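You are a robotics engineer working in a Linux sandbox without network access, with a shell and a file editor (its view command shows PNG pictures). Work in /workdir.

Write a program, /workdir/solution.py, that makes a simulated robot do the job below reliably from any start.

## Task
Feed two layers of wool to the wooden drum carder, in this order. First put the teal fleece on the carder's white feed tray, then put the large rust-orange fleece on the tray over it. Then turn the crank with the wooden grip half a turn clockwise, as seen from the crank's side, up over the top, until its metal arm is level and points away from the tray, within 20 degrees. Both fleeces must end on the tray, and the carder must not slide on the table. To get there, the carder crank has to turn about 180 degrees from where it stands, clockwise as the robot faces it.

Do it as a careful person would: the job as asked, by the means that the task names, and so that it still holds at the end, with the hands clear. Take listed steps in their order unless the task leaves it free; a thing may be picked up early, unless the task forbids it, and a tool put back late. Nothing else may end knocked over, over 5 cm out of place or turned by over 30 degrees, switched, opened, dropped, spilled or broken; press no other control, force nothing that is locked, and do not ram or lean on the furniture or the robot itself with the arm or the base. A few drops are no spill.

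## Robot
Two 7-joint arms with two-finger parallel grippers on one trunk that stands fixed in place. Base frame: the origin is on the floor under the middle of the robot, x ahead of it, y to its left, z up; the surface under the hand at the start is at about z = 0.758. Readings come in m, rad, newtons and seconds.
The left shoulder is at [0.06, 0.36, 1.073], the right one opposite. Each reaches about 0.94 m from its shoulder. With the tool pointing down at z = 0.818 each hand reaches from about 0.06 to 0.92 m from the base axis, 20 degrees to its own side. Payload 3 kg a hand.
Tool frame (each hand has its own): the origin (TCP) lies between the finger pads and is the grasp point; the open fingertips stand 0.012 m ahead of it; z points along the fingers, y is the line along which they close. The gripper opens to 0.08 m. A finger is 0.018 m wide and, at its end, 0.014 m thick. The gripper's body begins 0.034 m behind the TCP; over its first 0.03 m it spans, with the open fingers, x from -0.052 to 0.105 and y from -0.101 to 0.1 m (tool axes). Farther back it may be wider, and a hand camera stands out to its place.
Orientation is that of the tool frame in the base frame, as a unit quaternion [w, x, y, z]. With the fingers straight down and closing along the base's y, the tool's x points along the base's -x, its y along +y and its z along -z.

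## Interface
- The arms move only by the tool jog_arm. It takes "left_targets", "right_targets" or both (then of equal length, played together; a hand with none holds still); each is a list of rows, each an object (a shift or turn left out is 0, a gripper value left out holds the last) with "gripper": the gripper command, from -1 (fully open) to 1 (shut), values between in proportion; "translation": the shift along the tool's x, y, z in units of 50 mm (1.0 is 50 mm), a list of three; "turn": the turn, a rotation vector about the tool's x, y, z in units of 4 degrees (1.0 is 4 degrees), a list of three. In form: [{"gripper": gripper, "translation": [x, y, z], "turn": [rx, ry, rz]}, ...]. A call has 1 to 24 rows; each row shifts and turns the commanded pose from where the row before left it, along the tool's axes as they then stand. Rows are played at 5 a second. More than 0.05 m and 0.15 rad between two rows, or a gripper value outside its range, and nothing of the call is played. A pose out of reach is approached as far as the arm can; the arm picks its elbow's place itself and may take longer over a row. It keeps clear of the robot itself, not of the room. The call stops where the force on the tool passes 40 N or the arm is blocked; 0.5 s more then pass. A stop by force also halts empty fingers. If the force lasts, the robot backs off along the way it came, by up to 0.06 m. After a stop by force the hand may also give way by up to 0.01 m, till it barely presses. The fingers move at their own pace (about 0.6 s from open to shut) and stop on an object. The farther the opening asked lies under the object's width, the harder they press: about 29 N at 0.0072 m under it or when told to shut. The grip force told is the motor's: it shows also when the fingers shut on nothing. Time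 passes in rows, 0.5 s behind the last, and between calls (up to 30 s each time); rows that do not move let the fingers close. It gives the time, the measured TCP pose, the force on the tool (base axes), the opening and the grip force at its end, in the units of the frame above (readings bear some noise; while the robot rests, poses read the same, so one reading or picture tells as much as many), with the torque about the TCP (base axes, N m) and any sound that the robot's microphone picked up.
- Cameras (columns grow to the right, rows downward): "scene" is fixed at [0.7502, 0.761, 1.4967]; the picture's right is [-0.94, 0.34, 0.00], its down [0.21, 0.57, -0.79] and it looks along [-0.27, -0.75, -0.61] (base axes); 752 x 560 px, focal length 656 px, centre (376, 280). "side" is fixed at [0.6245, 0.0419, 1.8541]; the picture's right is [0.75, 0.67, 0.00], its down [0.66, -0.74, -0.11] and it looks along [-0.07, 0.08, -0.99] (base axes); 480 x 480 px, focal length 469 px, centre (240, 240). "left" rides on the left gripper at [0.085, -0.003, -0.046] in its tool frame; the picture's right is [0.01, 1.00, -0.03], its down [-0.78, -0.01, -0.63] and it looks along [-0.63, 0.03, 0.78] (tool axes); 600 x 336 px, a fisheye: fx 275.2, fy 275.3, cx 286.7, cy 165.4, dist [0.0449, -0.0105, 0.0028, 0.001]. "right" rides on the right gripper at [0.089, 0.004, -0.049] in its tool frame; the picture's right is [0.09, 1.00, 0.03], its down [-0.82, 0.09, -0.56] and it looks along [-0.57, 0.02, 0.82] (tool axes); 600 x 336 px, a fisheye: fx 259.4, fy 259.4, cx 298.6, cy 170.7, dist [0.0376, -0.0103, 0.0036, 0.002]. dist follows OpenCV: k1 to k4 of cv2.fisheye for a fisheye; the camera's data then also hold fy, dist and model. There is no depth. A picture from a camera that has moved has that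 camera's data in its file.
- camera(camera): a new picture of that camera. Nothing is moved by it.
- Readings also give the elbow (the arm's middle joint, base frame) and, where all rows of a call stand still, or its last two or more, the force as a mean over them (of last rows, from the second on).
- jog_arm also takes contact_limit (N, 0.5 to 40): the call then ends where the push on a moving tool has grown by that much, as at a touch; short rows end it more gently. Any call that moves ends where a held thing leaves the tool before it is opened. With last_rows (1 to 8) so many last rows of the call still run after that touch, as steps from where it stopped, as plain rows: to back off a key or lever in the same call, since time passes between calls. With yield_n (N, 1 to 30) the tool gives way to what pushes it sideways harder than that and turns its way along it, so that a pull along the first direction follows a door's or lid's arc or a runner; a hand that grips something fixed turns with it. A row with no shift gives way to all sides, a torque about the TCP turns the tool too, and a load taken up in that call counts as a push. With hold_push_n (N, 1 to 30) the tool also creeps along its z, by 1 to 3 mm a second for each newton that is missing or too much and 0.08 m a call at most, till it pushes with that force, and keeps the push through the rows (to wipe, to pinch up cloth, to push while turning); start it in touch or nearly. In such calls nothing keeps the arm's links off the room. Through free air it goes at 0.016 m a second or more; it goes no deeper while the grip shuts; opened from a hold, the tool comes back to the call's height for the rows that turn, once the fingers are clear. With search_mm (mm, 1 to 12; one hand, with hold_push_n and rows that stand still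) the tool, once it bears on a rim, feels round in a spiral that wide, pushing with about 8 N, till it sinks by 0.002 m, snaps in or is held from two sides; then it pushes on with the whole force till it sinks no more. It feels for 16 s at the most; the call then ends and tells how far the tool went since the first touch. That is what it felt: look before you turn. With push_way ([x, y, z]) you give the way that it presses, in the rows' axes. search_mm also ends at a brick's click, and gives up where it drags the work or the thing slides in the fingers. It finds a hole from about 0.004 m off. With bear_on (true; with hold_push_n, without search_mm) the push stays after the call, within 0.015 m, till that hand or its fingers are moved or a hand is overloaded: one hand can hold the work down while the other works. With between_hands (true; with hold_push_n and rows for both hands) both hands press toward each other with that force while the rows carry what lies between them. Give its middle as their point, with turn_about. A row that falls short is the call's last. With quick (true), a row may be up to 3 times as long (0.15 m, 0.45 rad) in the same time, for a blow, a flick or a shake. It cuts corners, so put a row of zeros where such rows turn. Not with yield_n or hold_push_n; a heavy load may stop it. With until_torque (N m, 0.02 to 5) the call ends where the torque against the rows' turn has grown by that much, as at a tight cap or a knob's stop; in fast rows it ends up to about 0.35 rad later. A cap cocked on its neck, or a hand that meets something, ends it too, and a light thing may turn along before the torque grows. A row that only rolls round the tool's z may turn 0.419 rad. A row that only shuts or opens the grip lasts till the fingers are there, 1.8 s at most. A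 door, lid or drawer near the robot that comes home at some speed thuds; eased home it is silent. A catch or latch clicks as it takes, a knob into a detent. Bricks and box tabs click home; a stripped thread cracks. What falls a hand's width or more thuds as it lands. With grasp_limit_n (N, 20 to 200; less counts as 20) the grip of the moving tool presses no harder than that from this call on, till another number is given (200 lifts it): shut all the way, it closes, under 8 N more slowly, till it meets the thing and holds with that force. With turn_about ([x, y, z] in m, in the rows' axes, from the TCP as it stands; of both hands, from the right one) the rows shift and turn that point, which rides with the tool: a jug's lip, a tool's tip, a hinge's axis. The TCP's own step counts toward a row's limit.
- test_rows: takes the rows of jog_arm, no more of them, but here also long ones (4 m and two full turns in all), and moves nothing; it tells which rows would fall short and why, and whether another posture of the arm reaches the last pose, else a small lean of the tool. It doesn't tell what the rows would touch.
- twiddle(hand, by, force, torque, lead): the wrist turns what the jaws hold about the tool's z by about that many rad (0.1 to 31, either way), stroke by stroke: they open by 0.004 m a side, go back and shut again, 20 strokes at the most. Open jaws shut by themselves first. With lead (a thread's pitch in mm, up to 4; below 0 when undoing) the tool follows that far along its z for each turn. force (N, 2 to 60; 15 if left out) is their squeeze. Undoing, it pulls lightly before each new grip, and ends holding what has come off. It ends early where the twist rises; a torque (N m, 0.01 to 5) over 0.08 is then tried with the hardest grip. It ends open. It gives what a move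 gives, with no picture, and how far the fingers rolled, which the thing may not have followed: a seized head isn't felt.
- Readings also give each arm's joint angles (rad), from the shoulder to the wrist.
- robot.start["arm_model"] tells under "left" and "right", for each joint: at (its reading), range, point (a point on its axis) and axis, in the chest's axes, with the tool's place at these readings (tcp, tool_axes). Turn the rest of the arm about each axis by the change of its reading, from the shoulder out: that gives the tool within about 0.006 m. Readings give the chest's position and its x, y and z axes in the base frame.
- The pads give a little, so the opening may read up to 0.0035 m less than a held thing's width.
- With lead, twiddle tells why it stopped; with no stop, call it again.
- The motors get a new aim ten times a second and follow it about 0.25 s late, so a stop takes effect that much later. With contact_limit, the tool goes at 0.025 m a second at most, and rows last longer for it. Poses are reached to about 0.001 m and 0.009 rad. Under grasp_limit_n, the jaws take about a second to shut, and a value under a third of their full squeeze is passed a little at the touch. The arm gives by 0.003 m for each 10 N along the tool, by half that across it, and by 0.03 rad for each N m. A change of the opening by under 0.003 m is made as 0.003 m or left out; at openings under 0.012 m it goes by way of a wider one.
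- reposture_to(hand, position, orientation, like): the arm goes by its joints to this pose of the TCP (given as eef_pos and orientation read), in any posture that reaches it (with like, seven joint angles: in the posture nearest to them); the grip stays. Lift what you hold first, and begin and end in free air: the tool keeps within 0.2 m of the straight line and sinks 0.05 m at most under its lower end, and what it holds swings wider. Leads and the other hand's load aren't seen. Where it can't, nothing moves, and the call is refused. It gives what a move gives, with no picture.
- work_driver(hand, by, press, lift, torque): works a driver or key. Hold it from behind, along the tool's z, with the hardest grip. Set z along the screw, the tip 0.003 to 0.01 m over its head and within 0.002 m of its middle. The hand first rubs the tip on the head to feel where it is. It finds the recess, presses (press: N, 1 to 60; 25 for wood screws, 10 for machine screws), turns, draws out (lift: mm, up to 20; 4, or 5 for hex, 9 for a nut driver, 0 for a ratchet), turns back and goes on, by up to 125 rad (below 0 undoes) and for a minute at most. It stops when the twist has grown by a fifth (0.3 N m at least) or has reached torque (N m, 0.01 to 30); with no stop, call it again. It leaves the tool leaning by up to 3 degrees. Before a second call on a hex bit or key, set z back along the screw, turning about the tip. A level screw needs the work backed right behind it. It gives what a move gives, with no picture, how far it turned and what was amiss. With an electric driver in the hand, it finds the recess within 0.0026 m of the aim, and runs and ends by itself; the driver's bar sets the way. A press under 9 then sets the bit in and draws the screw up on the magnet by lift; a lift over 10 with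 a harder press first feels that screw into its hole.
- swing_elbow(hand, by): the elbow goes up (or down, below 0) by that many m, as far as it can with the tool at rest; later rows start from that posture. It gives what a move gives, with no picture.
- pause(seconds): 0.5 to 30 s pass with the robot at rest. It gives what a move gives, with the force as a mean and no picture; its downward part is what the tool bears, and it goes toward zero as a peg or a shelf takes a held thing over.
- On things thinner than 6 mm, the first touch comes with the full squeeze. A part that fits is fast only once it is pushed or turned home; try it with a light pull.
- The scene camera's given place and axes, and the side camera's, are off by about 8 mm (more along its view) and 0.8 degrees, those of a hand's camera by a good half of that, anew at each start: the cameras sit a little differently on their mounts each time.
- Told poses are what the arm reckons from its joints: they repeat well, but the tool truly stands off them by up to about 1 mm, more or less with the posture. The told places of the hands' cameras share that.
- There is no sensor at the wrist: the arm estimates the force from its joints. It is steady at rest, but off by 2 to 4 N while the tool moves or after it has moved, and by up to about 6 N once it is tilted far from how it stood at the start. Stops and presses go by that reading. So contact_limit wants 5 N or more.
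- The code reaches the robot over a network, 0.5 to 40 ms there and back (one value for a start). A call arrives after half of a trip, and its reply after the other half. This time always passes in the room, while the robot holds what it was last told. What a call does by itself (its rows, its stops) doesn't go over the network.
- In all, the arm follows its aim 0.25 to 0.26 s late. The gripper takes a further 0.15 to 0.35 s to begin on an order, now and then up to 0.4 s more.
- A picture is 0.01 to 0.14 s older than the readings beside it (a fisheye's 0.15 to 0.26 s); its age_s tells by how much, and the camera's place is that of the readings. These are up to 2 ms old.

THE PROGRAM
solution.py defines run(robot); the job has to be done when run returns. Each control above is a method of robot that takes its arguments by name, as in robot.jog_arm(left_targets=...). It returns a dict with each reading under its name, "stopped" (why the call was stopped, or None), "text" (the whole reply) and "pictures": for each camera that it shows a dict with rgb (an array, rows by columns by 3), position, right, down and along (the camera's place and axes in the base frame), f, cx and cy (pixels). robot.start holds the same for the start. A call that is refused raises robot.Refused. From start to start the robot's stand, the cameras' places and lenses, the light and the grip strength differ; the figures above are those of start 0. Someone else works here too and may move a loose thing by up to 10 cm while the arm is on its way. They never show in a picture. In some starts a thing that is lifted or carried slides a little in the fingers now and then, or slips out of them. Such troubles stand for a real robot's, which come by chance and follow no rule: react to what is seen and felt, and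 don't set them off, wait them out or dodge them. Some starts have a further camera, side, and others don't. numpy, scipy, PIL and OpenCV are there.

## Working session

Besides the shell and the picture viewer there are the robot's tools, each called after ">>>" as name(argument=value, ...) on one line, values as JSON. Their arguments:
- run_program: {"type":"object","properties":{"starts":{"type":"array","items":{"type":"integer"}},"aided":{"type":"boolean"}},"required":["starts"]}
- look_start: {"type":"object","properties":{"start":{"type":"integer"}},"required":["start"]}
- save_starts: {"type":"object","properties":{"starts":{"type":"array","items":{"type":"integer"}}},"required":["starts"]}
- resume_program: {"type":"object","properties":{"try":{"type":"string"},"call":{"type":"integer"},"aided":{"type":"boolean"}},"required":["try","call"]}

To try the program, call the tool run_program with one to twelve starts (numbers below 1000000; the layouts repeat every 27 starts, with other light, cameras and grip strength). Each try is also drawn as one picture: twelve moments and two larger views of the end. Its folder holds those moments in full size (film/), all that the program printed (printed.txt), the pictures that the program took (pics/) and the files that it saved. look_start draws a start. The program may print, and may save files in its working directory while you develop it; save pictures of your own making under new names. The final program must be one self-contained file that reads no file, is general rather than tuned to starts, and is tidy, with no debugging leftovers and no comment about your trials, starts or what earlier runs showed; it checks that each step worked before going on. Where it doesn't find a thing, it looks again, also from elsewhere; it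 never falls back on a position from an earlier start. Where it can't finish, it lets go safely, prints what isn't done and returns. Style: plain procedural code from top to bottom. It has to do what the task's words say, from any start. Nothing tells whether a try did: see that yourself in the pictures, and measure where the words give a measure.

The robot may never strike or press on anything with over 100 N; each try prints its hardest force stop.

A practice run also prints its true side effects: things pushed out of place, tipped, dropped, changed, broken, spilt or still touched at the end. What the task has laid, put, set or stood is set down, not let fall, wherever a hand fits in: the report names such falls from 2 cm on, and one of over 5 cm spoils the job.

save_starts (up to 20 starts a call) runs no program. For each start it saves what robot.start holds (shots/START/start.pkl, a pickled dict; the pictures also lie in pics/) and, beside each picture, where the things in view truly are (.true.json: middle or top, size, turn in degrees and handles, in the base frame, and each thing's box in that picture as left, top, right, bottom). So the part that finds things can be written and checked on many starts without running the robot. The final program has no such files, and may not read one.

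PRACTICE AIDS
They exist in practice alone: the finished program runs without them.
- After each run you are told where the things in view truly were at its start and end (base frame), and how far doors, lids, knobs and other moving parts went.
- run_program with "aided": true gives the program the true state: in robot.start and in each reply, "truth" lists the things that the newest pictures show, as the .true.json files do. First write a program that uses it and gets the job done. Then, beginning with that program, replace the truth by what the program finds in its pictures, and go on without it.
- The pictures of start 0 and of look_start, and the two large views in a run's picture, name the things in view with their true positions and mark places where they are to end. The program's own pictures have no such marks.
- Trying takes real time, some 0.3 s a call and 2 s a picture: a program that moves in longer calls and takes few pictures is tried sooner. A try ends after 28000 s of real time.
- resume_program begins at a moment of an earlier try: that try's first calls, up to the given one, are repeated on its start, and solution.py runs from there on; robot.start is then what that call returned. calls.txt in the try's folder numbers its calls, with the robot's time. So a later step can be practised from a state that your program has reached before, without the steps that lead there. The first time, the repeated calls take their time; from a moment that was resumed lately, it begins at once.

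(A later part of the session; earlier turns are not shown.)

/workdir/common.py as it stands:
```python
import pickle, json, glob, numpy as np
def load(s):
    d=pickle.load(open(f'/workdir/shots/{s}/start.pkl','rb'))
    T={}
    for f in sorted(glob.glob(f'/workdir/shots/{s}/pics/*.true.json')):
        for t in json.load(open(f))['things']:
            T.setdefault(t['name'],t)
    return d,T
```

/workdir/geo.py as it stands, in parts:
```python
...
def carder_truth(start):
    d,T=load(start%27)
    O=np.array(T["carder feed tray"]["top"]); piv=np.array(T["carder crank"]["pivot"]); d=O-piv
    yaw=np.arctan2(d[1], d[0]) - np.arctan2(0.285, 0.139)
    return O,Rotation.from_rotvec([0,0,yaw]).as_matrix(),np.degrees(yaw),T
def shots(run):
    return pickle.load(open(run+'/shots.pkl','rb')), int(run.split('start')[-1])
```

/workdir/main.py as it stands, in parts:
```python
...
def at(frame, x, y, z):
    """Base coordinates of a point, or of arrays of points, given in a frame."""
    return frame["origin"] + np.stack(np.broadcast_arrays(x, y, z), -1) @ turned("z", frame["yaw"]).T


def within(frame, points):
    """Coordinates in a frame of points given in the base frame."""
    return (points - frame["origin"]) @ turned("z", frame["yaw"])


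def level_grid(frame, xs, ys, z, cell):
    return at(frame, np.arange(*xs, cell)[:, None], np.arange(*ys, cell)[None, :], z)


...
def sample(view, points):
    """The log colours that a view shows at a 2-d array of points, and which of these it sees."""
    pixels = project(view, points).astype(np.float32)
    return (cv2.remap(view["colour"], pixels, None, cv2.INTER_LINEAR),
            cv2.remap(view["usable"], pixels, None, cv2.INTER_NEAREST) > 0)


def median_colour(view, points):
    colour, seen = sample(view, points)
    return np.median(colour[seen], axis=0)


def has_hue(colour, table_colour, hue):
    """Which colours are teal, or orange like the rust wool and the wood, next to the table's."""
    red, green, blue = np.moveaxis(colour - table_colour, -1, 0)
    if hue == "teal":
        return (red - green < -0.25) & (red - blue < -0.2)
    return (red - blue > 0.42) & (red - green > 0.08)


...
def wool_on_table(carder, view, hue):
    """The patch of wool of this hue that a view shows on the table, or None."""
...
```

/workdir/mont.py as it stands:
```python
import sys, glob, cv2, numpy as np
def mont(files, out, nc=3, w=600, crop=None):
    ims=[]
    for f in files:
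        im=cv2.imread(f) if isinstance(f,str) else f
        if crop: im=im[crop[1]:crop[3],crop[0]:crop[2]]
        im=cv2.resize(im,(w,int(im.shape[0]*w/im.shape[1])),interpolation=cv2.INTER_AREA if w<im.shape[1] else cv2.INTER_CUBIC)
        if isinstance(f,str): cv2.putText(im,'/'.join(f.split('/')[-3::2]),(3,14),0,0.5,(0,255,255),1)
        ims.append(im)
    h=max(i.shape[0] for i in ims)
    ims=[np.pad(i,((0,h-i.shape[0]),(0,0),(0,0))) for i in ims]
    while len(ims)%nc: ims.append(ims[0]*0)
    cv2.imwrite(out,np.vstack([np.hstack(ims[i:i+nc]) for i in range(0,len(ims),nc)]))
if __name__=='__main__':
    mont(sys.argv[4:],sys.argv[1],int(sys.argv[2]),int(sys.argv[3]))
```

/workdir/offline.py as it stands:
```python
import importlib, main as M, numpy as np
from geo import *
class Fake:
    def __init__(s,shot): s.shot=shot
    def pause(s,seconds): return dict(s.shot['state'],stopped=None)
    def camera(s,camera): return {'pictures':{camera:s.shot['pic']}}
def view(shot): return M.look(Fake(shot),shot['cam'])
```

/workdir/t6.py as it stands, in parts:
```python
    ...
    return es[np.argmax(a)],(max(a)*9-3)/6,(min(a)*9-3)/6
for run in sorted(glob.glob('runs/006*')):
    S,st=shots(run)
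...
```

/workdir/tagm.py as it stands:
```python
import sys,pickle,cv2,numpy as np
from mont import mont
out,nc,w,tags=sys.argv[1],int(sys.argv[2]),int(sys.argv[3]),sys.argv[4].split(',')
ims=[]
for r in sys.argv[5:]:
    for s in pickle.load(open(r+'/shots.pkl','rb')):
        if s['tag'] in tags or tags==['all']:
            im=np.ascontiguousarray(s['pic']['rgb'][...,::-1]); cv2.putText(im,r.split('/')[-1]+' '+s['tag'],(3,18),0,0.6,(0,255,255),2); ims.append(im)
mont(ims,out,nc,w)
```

View /workdir/v/a.png

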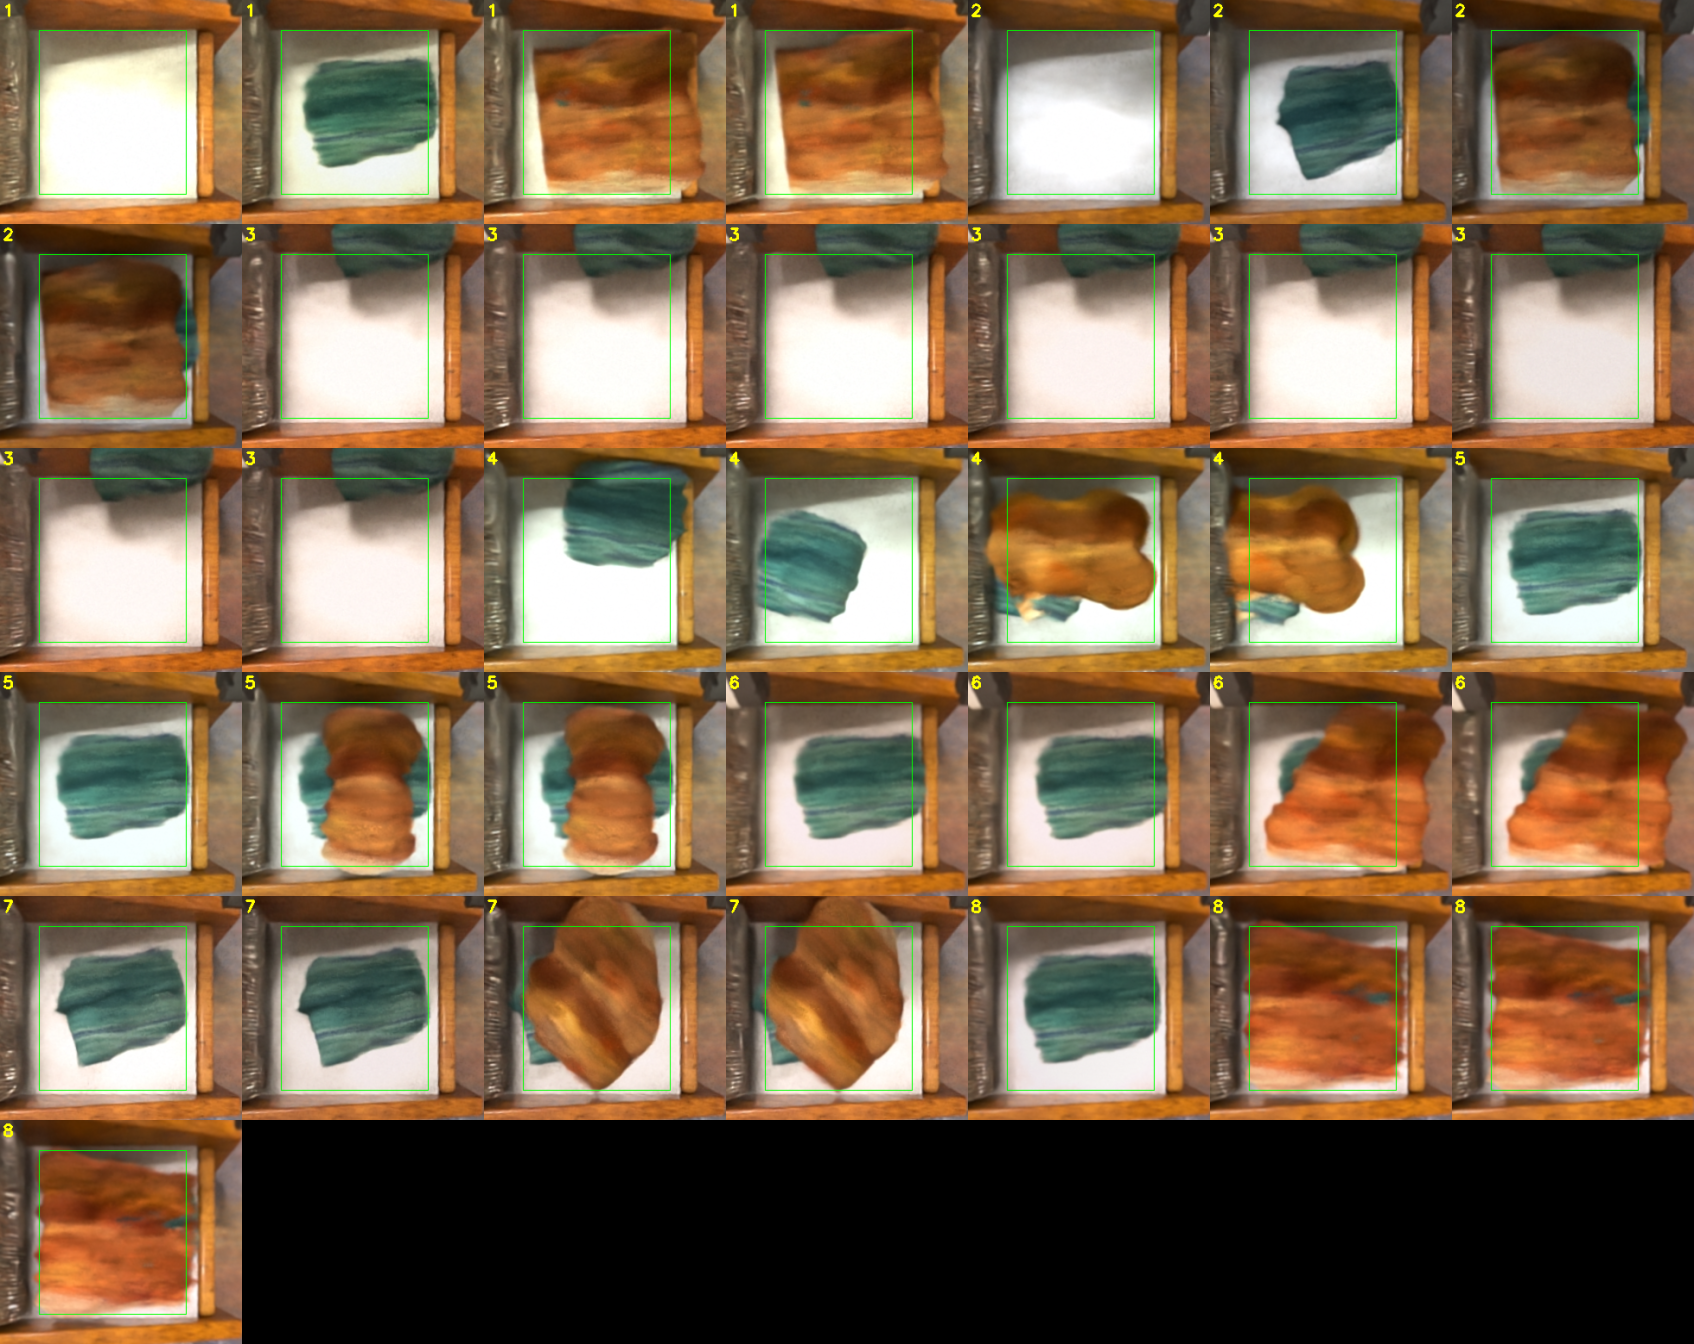

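```bash
cd /workdir && cut -c1-260 runs/013_start3/log.txt | sed -n 1,28p; python3 tagm.py v/b.png 3 600 all runs/013_start3; cut -c1-200 runs/013_start4/log.txt | sed -n 20,50p
```

```text
1 t=2.4 find_carder>park>travel r [0.379, -0.6198, 1.15] F[1.3, 0.4, 0.4] w0.0801 g0.0  q[-0.2, -0.5, -0.4, 2.3, -0.2, 1.3, -0.5]
2 t=5.3 find_carder>travel l [0.5496, 0.1197, 1.2199] F[0.4, -0.1, -0.3] w0.0801 g0.0  q[0.4, -0.1, 0.1, 1.7, 0.0, 1.4, -1.1]
3 t=8.4 find_carder>travel l [0.6204, 0.0599, 1.2496] F[-1.5, 2.4, -3.5] w0.0801 g0.0  q[0.4, -0.1, 0.1, 1.9, -0.5, 0.8, -2.3]
5 PIC#0 find_carder [('teal', [0.375, -0.085, 0.756], 1.0), ('rust', [0.346, 0.183, 0.756], 1.0)]
6 t=11.9 find_carder>travel l [0.7291, 0.1867, 1.057] F[-0.6, 1.5, -0.3] w0.0801 g0.0  q[0.3, 0.3, 0.0, 1.9, -0.3, 0.6, -2.6]
8 PIC#1 find_carder [('teal', [0.375, -0.085, 0.756], 1.0), ('rust', [0.346, 0.183, 0.756], 1.0), ('plum', [0.752, 0.438, 0.756], 1.0)]
9 t=14.2 find_carder>travel l [0.739, 0.0871, 1.0527] F[-2.1, 2.2, -1.1] w0.0801 g0.0  q[0.4, 0.4, 0.0, 1.7, -0.4, 0.7, -2.4]
11 PIC#2 find_carder [('teal', [0.375, -0.085, 0.756], 1.0), ('rust', [0.346, 0.183, 0.756], 1.0)]
12 t=17.3 find_carder>feel_tray>travel l [0.755, 0.1281, 0.9043] F[0.1, 0.6, -0.3] w0.0801 g0.1  q[0.2, 0.7, 0.1, 1.5, -0.1, 0.9, -2.6]
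13 t=20.4 find_carder>feel_tray>touch_down l [0.7552, 0.1284, 0.8651] F[-0.3, 2.0, -1.7] w0.0801 g0.1 stopped in row 13  q[0.2, 0.8, 0.1, 1.5, -0.2, 0.8, -2.6]
14 t=22.0 find_carder>feel_tray>shift l [0.7546, 0.1275, 1.0145] F[-0.5, 0.6, -1.6] w0.0801 g0.0  q[0.2, 0.6, 0.1, 1.4, -0.1, 1.1, -2.6]
15 t=24.3 come_down_on>search_table>travel l [0.4399, 0.065, 1.1294] F[0.5, 2.4, -1.0] w0.0801 g0.1  q[0.4, -0.4, 0.3, 2.4, -0.2, 0.9, -2.2]
17 PIC#3 bring_from_table>come_down_on>search_table [('teal', [0.375, -0.085, 0.756], 1.0), ('rust', [0.346, 0.183, 0.756], 1.0)]
18 t=27.7 bring_from_table>come_down_on>travel l [0.4278, -0.0728, 1.008] F[0.1, 0.8, -2.3] w0.0801 g0.0  q[0.4, 0.1, 0.5, 2.2, -0.4, 0.8, -1.9]
20 PIC#4 feed>bring_from_table>come_down_on [('teal', [0.375, -0.085, 0.756], 1.0), ('rust', [0.346, 0.183, 0.756], 1.0)]
21 TEST every row is in reach
22 t=30.8 bring_from_table>come_down_on>travel l [0.3797, -0.0735, 0.8075] F[-1.0, 0.9, -0.3] w0.0801 g0.0  q[0.6, 0.5, 0.3, 2.3, -0.6, 0.4, -1.6]
24 PIC#5 feed>bring_from_table>come_down_on [('teal', [0.375, -0.085, 0.756], 1.0), ('rust', [0.346, 0.183, 0.756], 1.0)]
25 t=34.9 bring_from_table>pinch_up>touch_down l [0.38, -0.0737, 0.7694] F[-0.4, 0.9, 0.4] w0.0801 g0.2 stopped in row 12  q[0.6, 0.6, 0.3, 2.2, -0.7, 0.4, -1.6]
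26 t=38.8 bring_from_table>pinch_up>set_fingers l [0.38, -0.0742, 0.769] F[0.6, 1.6, 4.4] w0.0046 g25.9  q[0.6, 0.6, 0.3, 2.2, -0.6, 0.4, -1.6]
27 t=41.5 feed>bring_from_table>shift l [0.3792, -0.074, 0.9457] F[-0.8, 0.5, -0.2] w0.0042 g26.1  q[0.4, 0.1, 0.5, 2.3, -0.3, 0.7, -1.9]
28 t=44.8 feed>bring_from_table>carry l [0.6461, 0.1086, 1.0018] F[-1.6, -0.3, 0.2] w0.0042 g25.5  q[0.1, 0.3, 0.3, 1.9, -0.1, 0.8, -2.6]
29 t=47.4 feed>bring_from_table>carry l [0.646, 0.1088, 1.0019] F[-1.1, 0.1, 0.0] w0.0 g19.1  q[0.1, 0.3, 0.3, 1.9, -0.1, 0.8, -2.6]
30 t=48.6 feed>let_go>shift l [0.6453, 0.1088, 1.0479] F[0.0, 2.1, -0.8] w0.0 g19.2  q[0.1, 0.2, 0.3, 1.9, -0.1, 0.9, -2.6]
31 t=50.0 feed>let_go>set_fingers l [0.6453, 0.1087, 1.0478] F[0.1, 1.9, -0.8] w0.0801 g0.1  q[0.1, 0.2, 0.3, 1.9, -0.1, 0.9, -2.6]
32 t=51.3 feed>wool_on_tray>travel l [0.7365, 0.116, 1.0508] F[-0.8, 0.5, -1.5] w0.0801 g0.0  q[0.2, 0.4, 0.2, 1.8, -0.4, 0.7, -2.4]
34 PIC#6 feed>wool_on_tray [('teal', [0.644, 0.113, 0.88], 0.58), ('rust', [0.346, 0.183, 0.756], 1.0), ('plum', [0.752, 0.438, 0.756], 1.0)]
35 t=54.1 feed>centre_on_tray>travel l [0.7899, 0.125, 0.9114] F[-1.2, 2.0, -3.3] w0.0801 g0.1  q[0.2, 0.7, 0.2, 1.5, -0.3, 0.7, -2.5]
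26 t=37.2 bring_from_table>pinch_up>set_fingers l [0.3999, -0.125, 0.7845] F[0.2, 2.5, 5.2] w0.0041 g34.8  q[0.7, 0.6, 0.2, 2.1, -0.8, 0.4, -1.5]
27 t=38.9 feed>bring_from_table>shift l [0.4, -0.1252, 0.9633] F[1.6, 2.0, -0.9] w0.0041 g35.2  q[0.6, 0.2, 0.4, 2.1, -0.4, 0.7, -1.8]
28 t=42.5 feed>bring_from_table>carry l [0.7362, 0.0345, 1.0155] F[0.7, 2.1, -0.3] w0.0041 g35.3  q[0.2, 0.6, 0.3, 1.5, -0.2, 0.9, -2.5]
29 t=45.0 feed>bring_from_table>carry l [0.7362, 0.0346, 1.0152] F[2.2, 1.4, 1.1] w0.0 g26.7  q[0.2, 0.6, 0.3, 1.5, -0.2, 0.9, -2.5]
30 t=45.9 feed>let_go>shift l [0.7361, 0.0345, 1.0489] F[3.2, 1.0, 0.4] w0.0 g26.6  q[0.2, 0.5, 0.3, 1.5, -0.2, 0.9, -2.6]
31 t=47.5 feed>let_go>set_fingers l [0.736, 0.0345, 1.0488] F[3.0, 1.0, 0.5] w0.0799 g0.1  q[0.2, 0.5, 0.3, 1.5, -0.2, 0.9, -2.6]
32 t=48.4 feed>wool_on_tray>travel l [0.7718, 0.033, 1.0658] F[-0.2, 1.2, -1.4] w0.0799 g0.1  q[0.3, 0.6, 0.2, 1.4, -0.4, 0.8, -2.4]
34 PIC#6 feed>wool_on_tray [('teal', [0.743, 0.048, 0.878], 0.71), ('rust', [0.391, 0.146, 0.77], 1.0), ('plum', [0.818, 0.362, 0.77], 1.0)]
35 t=51.1 feed>centre_on_tray>travel l [0.752, 0.0425, 0.9258] F[1.5, 1.4, 1.1] w0.0799 g0.0  q[0.3, 0.7, 0.2, 1.5, -0.4, 0.8, -2.5]
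36 t=54.4 centre_on_tray>pinch_up>touch_down l [0.7528, 0.0422, 0.8847] F[2.2, 1.7, 3.0] w0.0799 g0.1 stopped in row 14  q[0.3, 0.8, 0.2, 1.5, -0.4, 0.7, -2.4]
37 t=58.5 centre_on_tray>pinch_up>set_fingers l [0.7528, 0.0428, 0.8847] F[1.4, 2.7, 5.3] w0.0041 g35.0  q[0.3, 0.8, 0.2, 1.5, -0.4, 0.7, -2.4]
38 t=60.9 feed>centre_on_tray>carry l [0.8095, 0.0045, 0.9335] F[1.6, 3.3, -0.5] w0.0039 g35.1  q[0.2, 0.9, 0.4, 1.1, -0.2, 0.8, -2.6]
39 t=63.1 feed>centre_on_tray>carry l [0.8096, 0.0046, 0.8964] F[1.5, 2.9, 3.4] w0.0039 g34.6  q[0.2, 1.0, 0.3, 1.1, -0.2, 0.7, -2.6]
40 t=64.2 feed>centre_on_tray>set_fingers l [0.8096, 0.0046, 0.8965] F[2.4, 1.8, 0.9] w0.044 g0.1  q[0.2, 1.0, 0.3, 1.1, -0.2, 0.7, -2.6]
41 t=66.3 feed>let_go>shift l [0.8091, 0.0045, 1.0478] F[1.4, 2.0, 0.4] w0.044 g0.1  q[0.2, 0.9, 0.4, 1.0, -0.2, 1.0, -2.6]
42 t=67.5 feed>let_go>set_fingers l [0.809, 0.0045, 1.0476] F[1.1, 1.5, 0.8] w0.0799 g0.2  q[0.2, 0.9, 0.4, 1.0, -0.2, 1.0, -2.6]
43 t=68.7 feed>wool_on_tray>travel l [0.7724, 0.0327, 1.0666] F[1.5, -0.3, 2.4] w0.0799 g0.1  q[0.3, 0.6, 0.2, 1.4, -0.5, 0.8, -2.4]
45 PIC#7 feed>wool_on_tray [('teal', [0.802, -0.015, 0.874], 0.71), ('rust', [0.391, 0.146, 0.77], 1.0), ('plum', [0.818, 0.362, 0.77], 1.0)]
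46 t=71.9 come_down_on>search_table>travel l [0.4723, 0.0079, 1.1438] F[1.4, 2.7, -0.5] w0.0799 g0.0  q[0.4, -0.2, 0.4, 2.2, -0.2, 0.9, -2.3]
48 PIC#8 bring_from_table>come_down_on>search_table [('teal', [0.802, -0.015, 0.874], 0.71), ('rust', [0.391, 0.146, 0.77], 1.0)]
49 t=74.5 bring_from_table>come_down_on>travel l [0.4455, 0.1399, 1.0223] F[1.8, 1.4, -0.3] w0.0799 g0.0  q[0.4, -0.3, 0.2, 2.6, -0.1, 0.7, -2.5]
51 PIC#9 feed>bring_from_table>come_down_on [('teal', [0.802, -0.015, 0.874], 0.71), ('rust', [0.391, 0.146, 0.77], 1.0)]
52 TEST every row is in reach
53 t=77.8 bring_from_table>come_down_on>travel l [0.3975, 0.1663, 0.8224] F[2.2, 2.8, 0.7] w0.0799 g0.0  q[0.1, 0.2, 0.3, 2.7, -1.2, 0.1, -1.6]
55 PIC#10 feed>bring_from_table>come_down_on [('teal', [0.802, -0.015, 0.874], 0.71), ('rust', [0.391, 0.146, 0.77], 1.0)]
56 t=81.8 bring_from_table>pinch_up>touch_down l [0.3973, 0.1661, 0.7844] F[1.9, 2.4, 3.9] w0.0799 g0.0 stopped in row 12  q[0.2, 0.3, 0.1, 2.6, -1.6, 0.1, -1.2]
57 t=86.5 bring_from_table>pinch_up>set_fingers l [0.3973, 0.1658, 0.7843] F[1.2, 3.1, 4.8] w0.0041 g34.6  q[0.2, 0.3, 0.1, 2.6, -1.6, 0.1, -1.2]
58 t=88.8 feed>bring_from_table>shift l [0.3962, 0.167, 1.0329] F[2.0, 2.2, -0.9] w0.0039 g35.3  q[0.5, -0.6, 0.1, 2.8, -0.1, 0.7, -2.5]
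59 t=92.6 feed>bring_from_table>carry l [0.7917, 0.0331, 1.0872] F[1.1, 1.9, 0.3] w0.0039 g35.2  q[0.3, 0.7, 0.2, 1.1, -0.1, 1.1, -2.7]
60 t=94.2 bring_from_table>lay_along>carry l [0.7933, -0.0321, 1.0258] F[0.7, 2.6, -0.6] w0.0039 g35.0  q[0.4, 0.8, 0.2, 1.0, -0.0, 1.0, -2.6]
61 t=98.3 bring_from_table>lay_along>carry l [0.7914, 0.049, 0.9271] F[2.5, -0.3, 0.4] w0.0039 g35.1  q[0.3, 0.8, 0.1, 1.3, -0.1, 0.8, -2.6]
```

View /workdir/v/b.png

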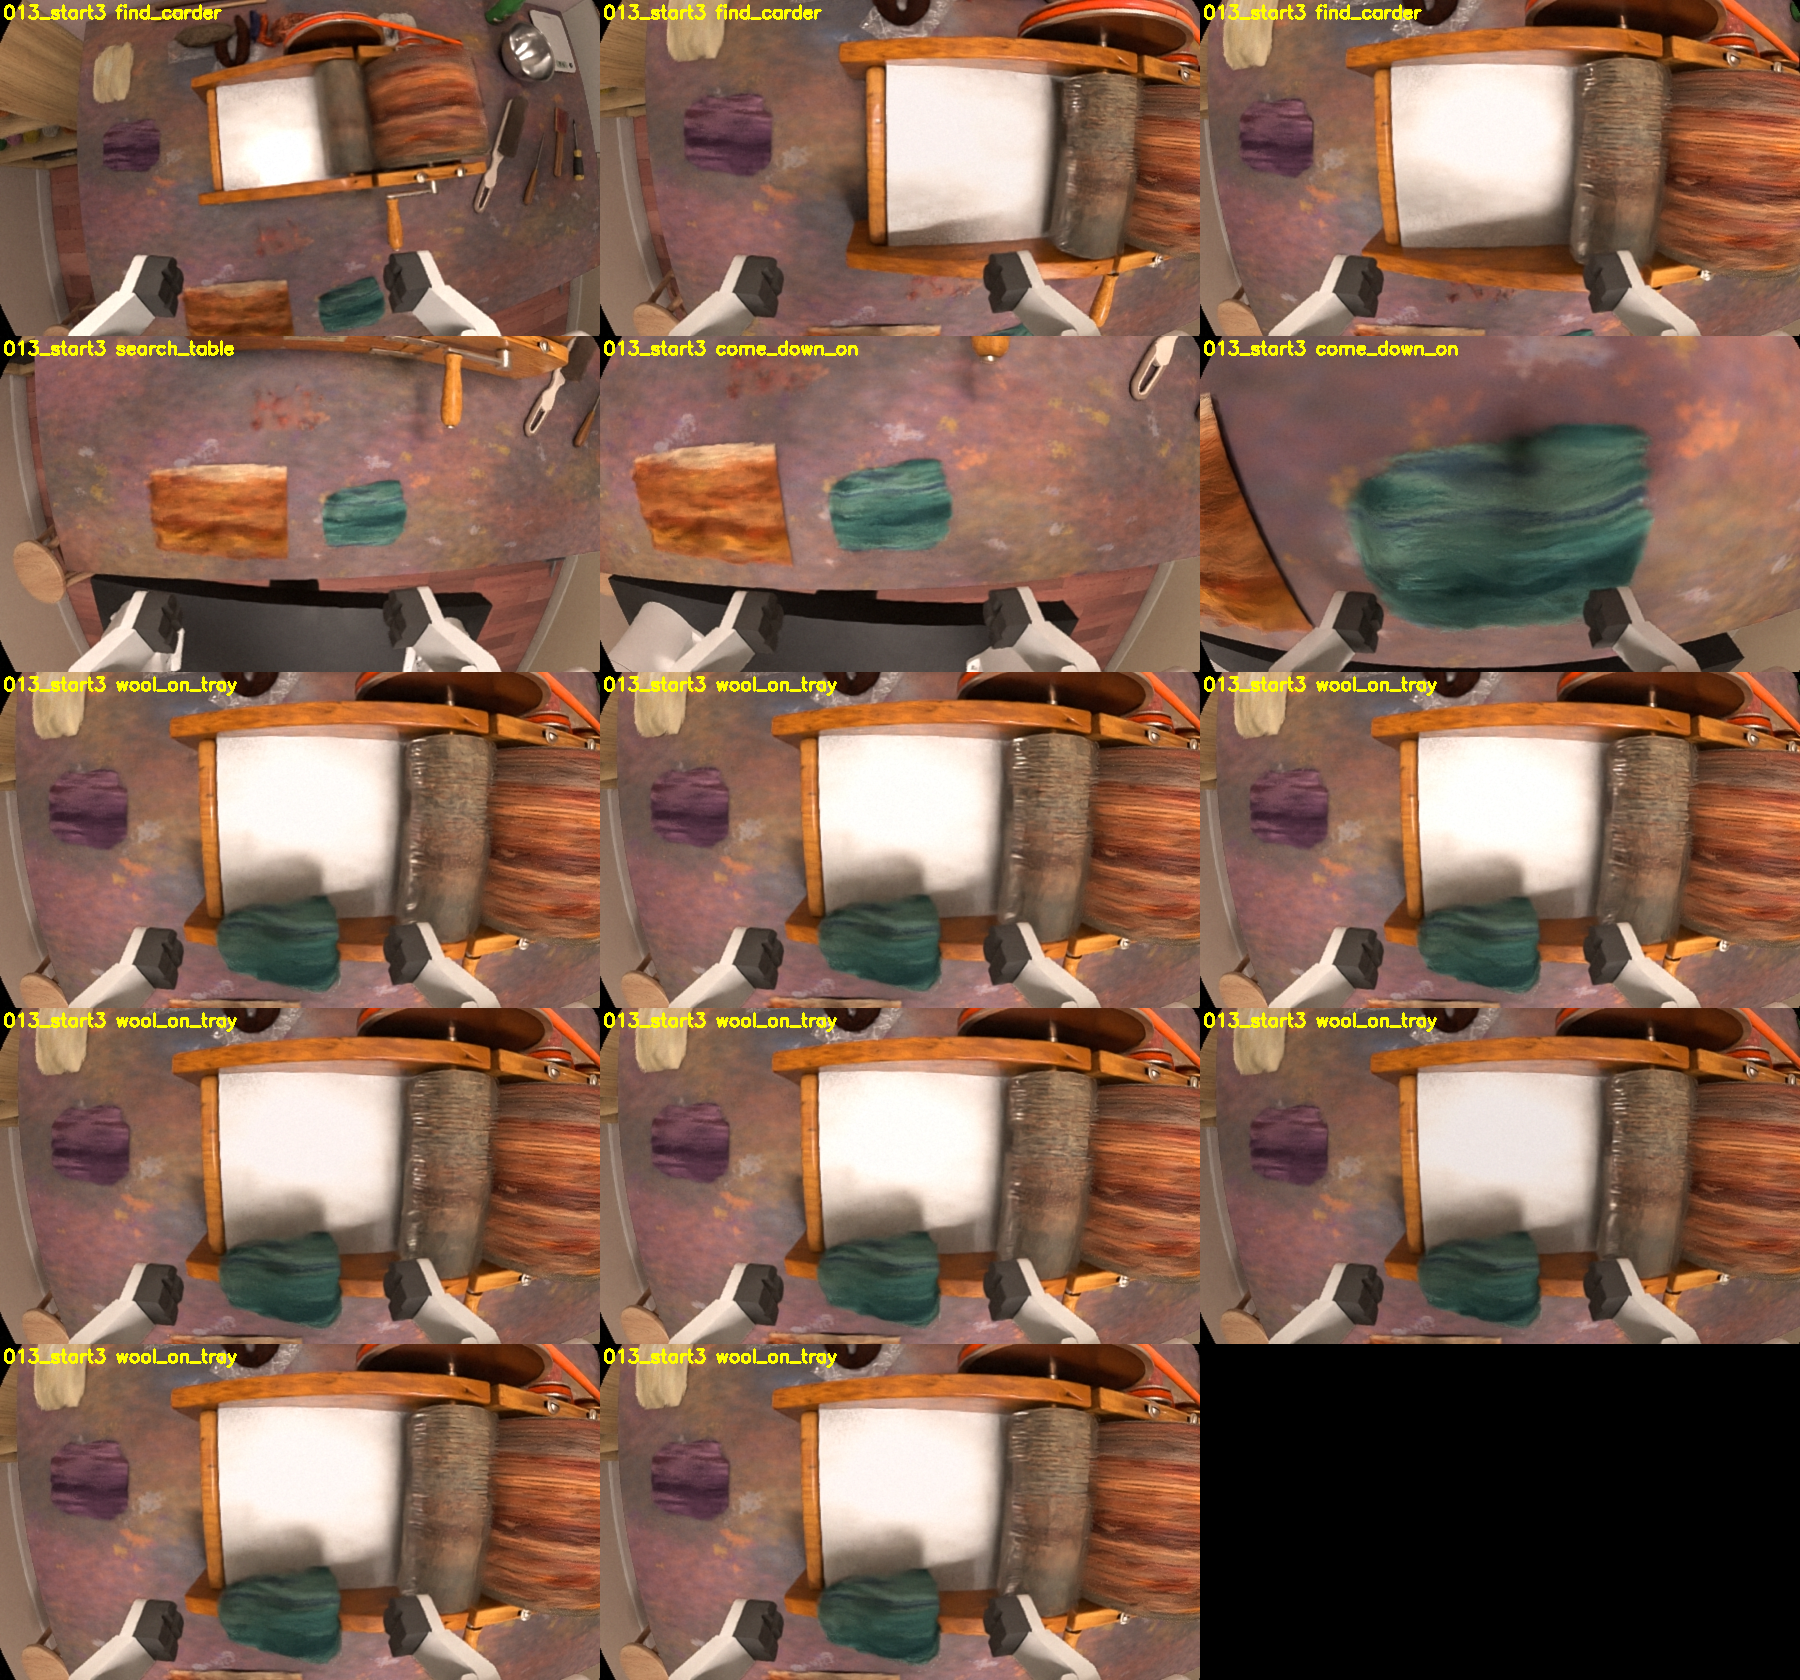

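```bash
cd /workdir && cat geo.py | head -60; grep -n -i "force\|40" runs/013_start3/calls.txt | head; sed -n 34,38p runs/013_start3/calls.txt | cut -c1-300; ls runs/013_start3/film
```

```text
import pickle, glob, cv2, numpy as np
from scipy.spatial.transform import Rotation
from common import load
def project(pic, pts):
    d = np.asarray(pts, float) - pic["position"]
    x, y, z = d @ pic["right"], d @ pic["down"], d @ pic["along"]
    if pic.get("model") == "fisheye":
        r = np.maximum(np.hypot(x, y), 1e-9)
        t = np.arctan2(r, z)
        s = t * np.polyval(np.r_[pic["dist"][::-1], 1.0], t * t) / r
    else:
        s = 1 / np.maximum(z, 1e-6)
    return np.stack([pic["cx"] + pic["f"] * x * s, pic["cy"] + pic.get("fy", pic["f"]) * y * s], -1)
def sample(pic, pts):
    uv = project(pic, pts).astype(np.float32)
    return cv2.remap(pic["rgb"], uv[..., 0], uv[..., 1], cv2.INTER_LINEAR)
def carder_truth(start):
    d,T=load(start%27)
    O=np.array(T["carder feed tray"]["top"]); piv=np.array(T["carder crank"]["pivot"]); d=O-piv
    yaw=np.arctan2(d[1], d[0]) - np.arctan2(0.285, 0.139)
    return O,Rotation.from_rotvec([0,0,yaw]).as_matrix(),np.degrees(yaw),T
def shots(run):
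    return pickle.load(open(run+'/shots.pkl','rb')), int(run.split('start')[-1])
40:40 65.0 s jog_arm
34 52.4 s camera
35 54.1 s jog_arm
36 57.5 s jog_arm
37 60.0 s jog_arm
38 62.7 s jog_arm
00_0s.png
01_12s.png
02_24s.png
03_45s.png
04_57s.png
05_68s.png
06_80s.png
07_90s.png
08_101s.png
09_120s.png
10_136s.png
11_152s.png
```

View /workdir/runs/013_start3/film.png

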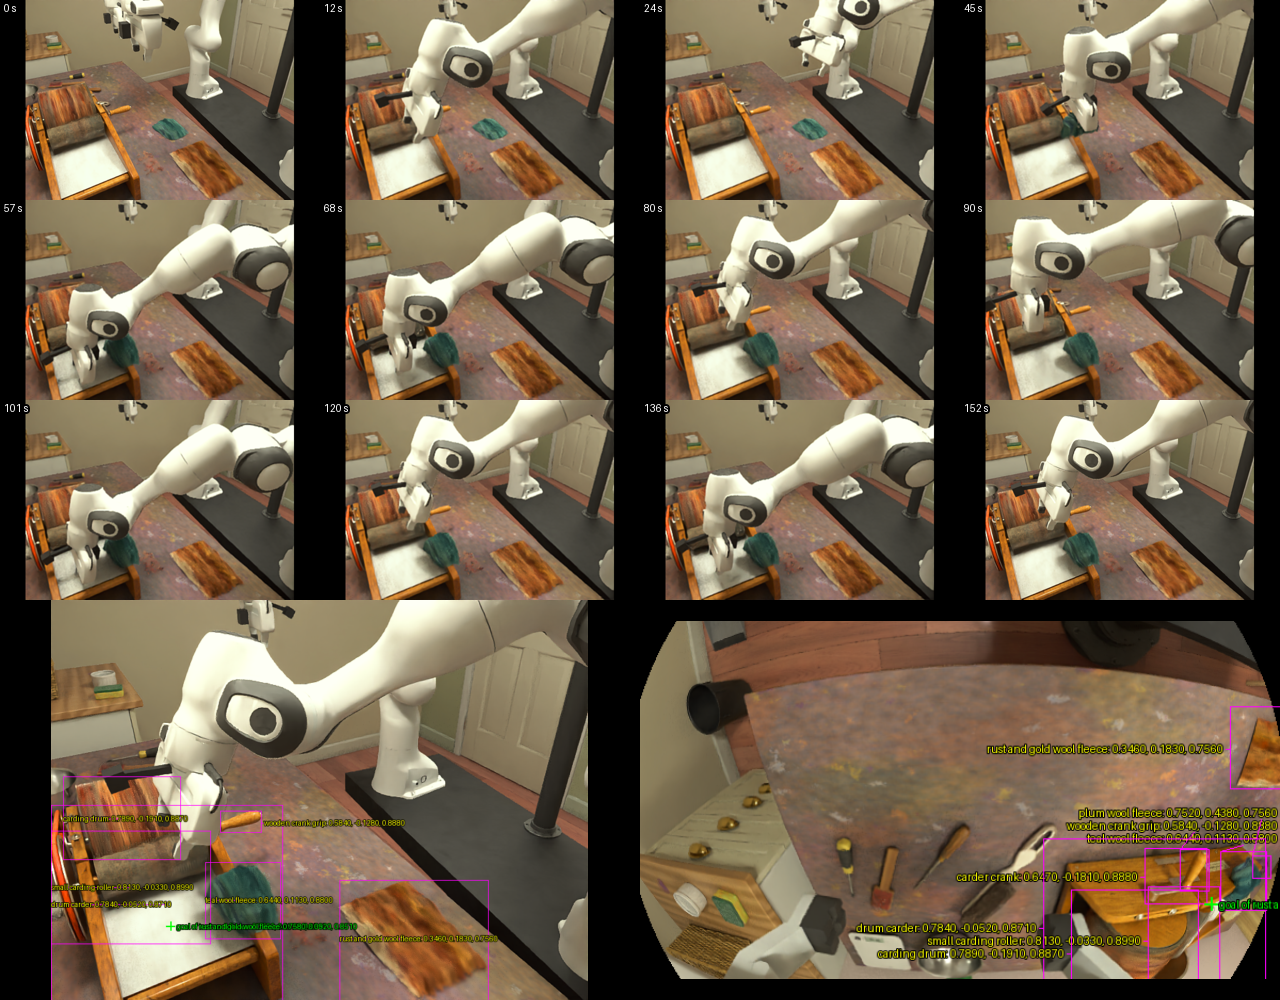

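```bash
cd /workdir && cat > t8.py <<'EOF'
from offline import *
import os
for run in sorted(glob.glob('runs/0*')):
    if not os.path.exists(run+'/shots.pkl') or run<'runs/006': continue
    S,st=shots(run)
    if not S or S[0]['tag']!='find_carder': continue
    O,C,yaw,T=carder_truth(st); c=dict(origin=O,yaw=yaw+0.17)
    tc=M.median_colour(view(S[0]),M.level_grid(M.BASE,(0.35,0.7),(-0.6,0.6),0.758,0.005))
    pts=M.level_grid(c,(-0.092,0.093),(-0.09,0.091),0.005,0.002)
    out=[]
    for s in [S[2]]+[s for s in S if s['tag']=='wool_on_tray'][:1]:
        col,seen=M.sample(view(s),pts); m=seen&M.has_hue(col,tc,'teal'); red=(col-tc)[...,0]
        out.append((round(m.sum()*4e-6,4), round((m&(red<0.1)).sum()*4e-6,4), np.round(np.percentile(red[m],[5,50,90]),2).tolist() if m.any() else None))
    s=[s for s in S if s['tag']=='come_down_on'][:2]
    for q in s:
        v=view(q); w=M.wool_on_table(dict(c,table_colour=tc),v,'teal')
        if w: 
            col,_=M.sample(v,w['cells'][None]); out.append(np.round(np.percentile((col-tc)[...,0],[50,97]),2).tolist())
    print(run[5:],np.round(tc[0]-tc[1:],2),str(out).replace('np.float64',''))
EOF
python3 t8.py | sed 's/\([0-9]\.[0-9][0-9][0-9][0-9]\)[0-9]*/\1/g' | cut -c1-200
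```

```text
006_start40 [0.25 0.35] [((0.0), (0.0), None), [-0.14, 0.17], [-0.5, -0.03]]
006_start41 [0.23 0.38] [((0.0), (0.0), None), [-0.11, 0.22], [-0.48, -0.01]]
006_start42 [0.23 0.37] [((0.0), (0.0), None), [-0.29, 0.04], [-0.51, -0.03]]
006_start43 [0.18 0.3 ] [((0.0), (0.0), None), [-0.14, 0.17], [-0.41, -0.01]]
006_start44 [0.19 0.27] [((0.0), (0.0), None), [-0.25, 0.08], [-0.55, -0.11]]
006_start45 [0.17 0.33] [((0.0), (0.0), None), [-0.18, 0.16], [-0.44, -0.02]]
007_start46 [0.29 0.48] [((0.0231), (0.0), [0.91, 0.92, 0.93]), [-0.21, 0.17], [-0.49, 0.01]]
007_start47 [0.22 0.35] [((0.0), (0.0), None), [-0.09, 0.28], [-0.49, 0.01]]
007_start48 [0.23 0.46] [((0.0), (0.0), None), [-0.19, 0.19], [-0.58, -0.07]]
007_start49 [0.17 0.43] [((0.0), (0.0), None), [-0.16, 0.19], [-0.51, -0.04]]
007_start50 [0.14 0.25] [((0.0), (0.0), None), [-0.19, 0.15], [-0.5, -0.05]]
007_start51 [0.19 0.35] [((0.0), (0.0), None), [-0.17, 0.17], [-0.44, 0.03]]
007_start52 [0.16 0.26] [((0.0), (0.0), None), [-0.25, 0.12], [-0.52, -0.1]]
007_start53 [0.28 0.49] [((0.0), (0.0), [0.81, 0.81, 0.81]), [-0.3, 0.04], [-0.53, -0.06]]
007_start54 [0.2  0.37] [((0.0), (0.0), None), [-0.29, 0.05], [-0.65, -0.19]]
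007_start55 [0.27 0.51] [((0.0247), (0.0), [0.84, 0.85, 0.85]), [-0.33, 0.06], [-0.57, -0.1]]
007_start56 [0.25 0.35] [((0.0207), (0.0), [0.8, 0.83, 0.85]), [-0.24, 0.07], [-0.51, -0.08]]
007_start57 [0.21 0.39] [((0.0), (0.0), None), [-0.25, 0.12], [-0.6, -0.16]]
011_start61 [0.36 0.59] [((0.0189), (0.0), [0.72, 0.72, 0.73]), ((0.0249), (0.015), [-0.78, -0.09, 0.73]), [-0.34, 0.03], [-0.49, -0.04]]
011_start64 [0.21 0.36] [((0.0), (0.0), None), ((0.0161), (0.0149), [-0.95, -0.42, 0.02]), [-0.27, 0.08], [-0.48, -0.06]]
011_start67 [0.34 0.62] [((0.0277), (0.0), [0.71, 0.71, 0.71]), ((0.026), (0.0156), [-0.71, -0.1, 0.71]), [-0.22, 0.12], [-0.52, -0.02]]
011_start70 [0.22 0.41] [((0.0), (0.0), None), ((0.0167), (0.0156), [-0.95, -0.4, -0.01]), [-0.47, -0.09], [-0.66, -0.2]]
011_start71 [0.19 0.29] [((0.0), (0.0), None), ((0.0163), (0.0149), [-0.9, -0.34, 0.07]), [-0.26, 0.1], [-0.55, -0.09]]
011_start81 [0.25 0.34] [((0.0123), (0.0), [0.73, 0.74, 0.74]), ((0.0229), (0.0154), [-0.82, -0.19, 0.74]), [-0.36, -0.0], [-0.7, -0.25]]
012_start61 [0.35 0.59] [((0.0189), (0.0), [0.72, 0.73, 0.73]), ((0.0261), (0.0146), [-0.73, -0.01, 0.73]), [-0.31, 0.05], [-0.44, 0.02]]
012_start62 [0.26 0.36] [((0.0), (0.0), [0.73, 0.74, 0.75]), ((0.0167), (0.0154), [-0.96, -0.41, 0.01]), [-0.31, 0.04], [-0.68, -0.19]]
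012_start64 [0.21 0.36] [((0.0), (0.0), None), ((0.0158), (0.0146), [-0.92, -0.37, 0.03]), [-0.27, 0.08], [-0.57, -0.1]]
012_start67 [0.34 0.62] [((0.0277), (0.0), [0.71, 0.71, 0.71]), ((0.0258), (0.0159), [-0.72, -0.1, 0.71]), [-0.14, 0.21], [-0.52, -0.03]]
012_start70 [0.22 0.41] [((0.0), (0.0), None), ((0.0168), (0.0157), [-0.97, -0.45, -0.02]), [-0.46, -0.07], [-0.53, -0.05]]
012_start71 [0.19 0.29] [((0.0), (0.0), None), ((0.0162), (0.0149), [-0.9, -0.34, 0.06]), [-0.33, 0.04], [-0.55, -0.09]]
012_start81 [0.25 0.34] [((0.0128), (0.0), [0.73, 0.74, 0.74]), ((0.0172), (0.0159), [-1.03, -0.47, -0.02]), [-0.35, -0.0], [-0.68, -0.26]]
012_start83 [0.28 0.42] [((0.0101), (0.0), [0.7, 0.7, 0.7]), ((0.0183), (0.0164), [-1.06, -0.54, 0.17]), [-0.31, 0.04], [-0.62, -0.13]]
013_start1 [0.24 0.51] [((0.0), (0.0), None), ((0.0), (0.0), None), [-0.44, -0.04], [-0.83, -0.36]]
013_start2 [0.21 0.28] [((0.0), (0.0), None), ((0.0), (0.0), None), [-0.22, 0.14], [-0.51, -0.07]]
013_start3 [0.3 0.4] [((0.0126), (0.0), [0.81, 0.81, 0.82]), ((0.0167), (0.0019), [-0.63, 0.81, 0.82]), [-0.25, 0.1], [-0.57, -0.12]]
013_start4 [0.15 0.3 ] [((0.0), (0.0), None), ((0.0121), (0.0116), [-1.06, -0.5, -0.01]), [-0.26, 0.1], [-0.63, -0.13]]
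013_start5 [0.18 0.33] [((0.0), (0.0), None), ((0.016), (0.0144), [-0.78, -0.29, 0.09]), [-0.2, 0.15], [-0.57, -0.12]]
013_start6 [0.32 0.48] [((0.0139), (0.0), [0.78, 0.78, 0.78]), ((0.0216), (0.014), [-0.81, -0.16, 0.77]), [-0.31, 0.05], [-0.53, -0.06]]
013_start7 [0.28 0.44] [((0.0), (0.0), [0.84, 0.84, 0.84]), ((0.0217), (0.0138), [-0.67, -0.09, 0.84]), [-0.27, 0.1], [-0.44, 0.04]]
013_start8 [0.28 0.41] [((0.0197), (0.0), [0.85, 0.85, 0.85]), ((0.0231), (0.0158), [-0.83, -0.2, 0.81]), [-0.26, 0.08], [-0.54, -0.08]]
```

```bash
cd /workdir && cat > t9.py <<'EOF'
from offline import *
from mont import mont
ims=[]
for run,tag,i in (('runs/013_start1','find_carder',1),('runs/013_start8','find_carder',1),('runs/013_start1','search_table',0)):
    S,st=shots(run)
    O,C,yaw,T=carder_truth(st); c=dict(origin=O,yaw=yaw+0.17)
    s=[s for s in S if s['tag']==tag][i]
    print(M.within(c,s['pic']['position']))
    z,y=np.meshgrid(np.arange(0.12,-0.1,-0.0005),np.arange(-0.2,0.2,0.0005),indexing='ij')
    im=np.ascontiguousarray(sample(s['pic'],M.at(c,-0.10 if tag=='find_carder' else -0.122,y,z))[...,::-1])
    for k in np.arange(-0.1,0.12,0.02): r=int((0.12-k)/0.0005); cv2.line(im,(0,r),(800,r),(0,255,0),1); cv2.putText(im,f'{k:.2f}',(0,r),0,0.4,(0,255,255))
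    for k in np.arange(-0.2,0.2,0.05): r=int((k+0.2)/0.0005); cv2.line(im,(r,0),(r,800),(0,255,0),1); cv2.putText(im,f'{k:.2f}',(r,10),0,0.4,(0,255,255))
    ims.append(im)
mont(ims,'v/a.png',2,800)
EOF
python3 t9.py
```

```text
[0.04218523 0.10028024 0.2888    ]
[0.03592343 0.10300217 0.2771    ]
[-0.25131236  0.00348074  0.3552    ]
```

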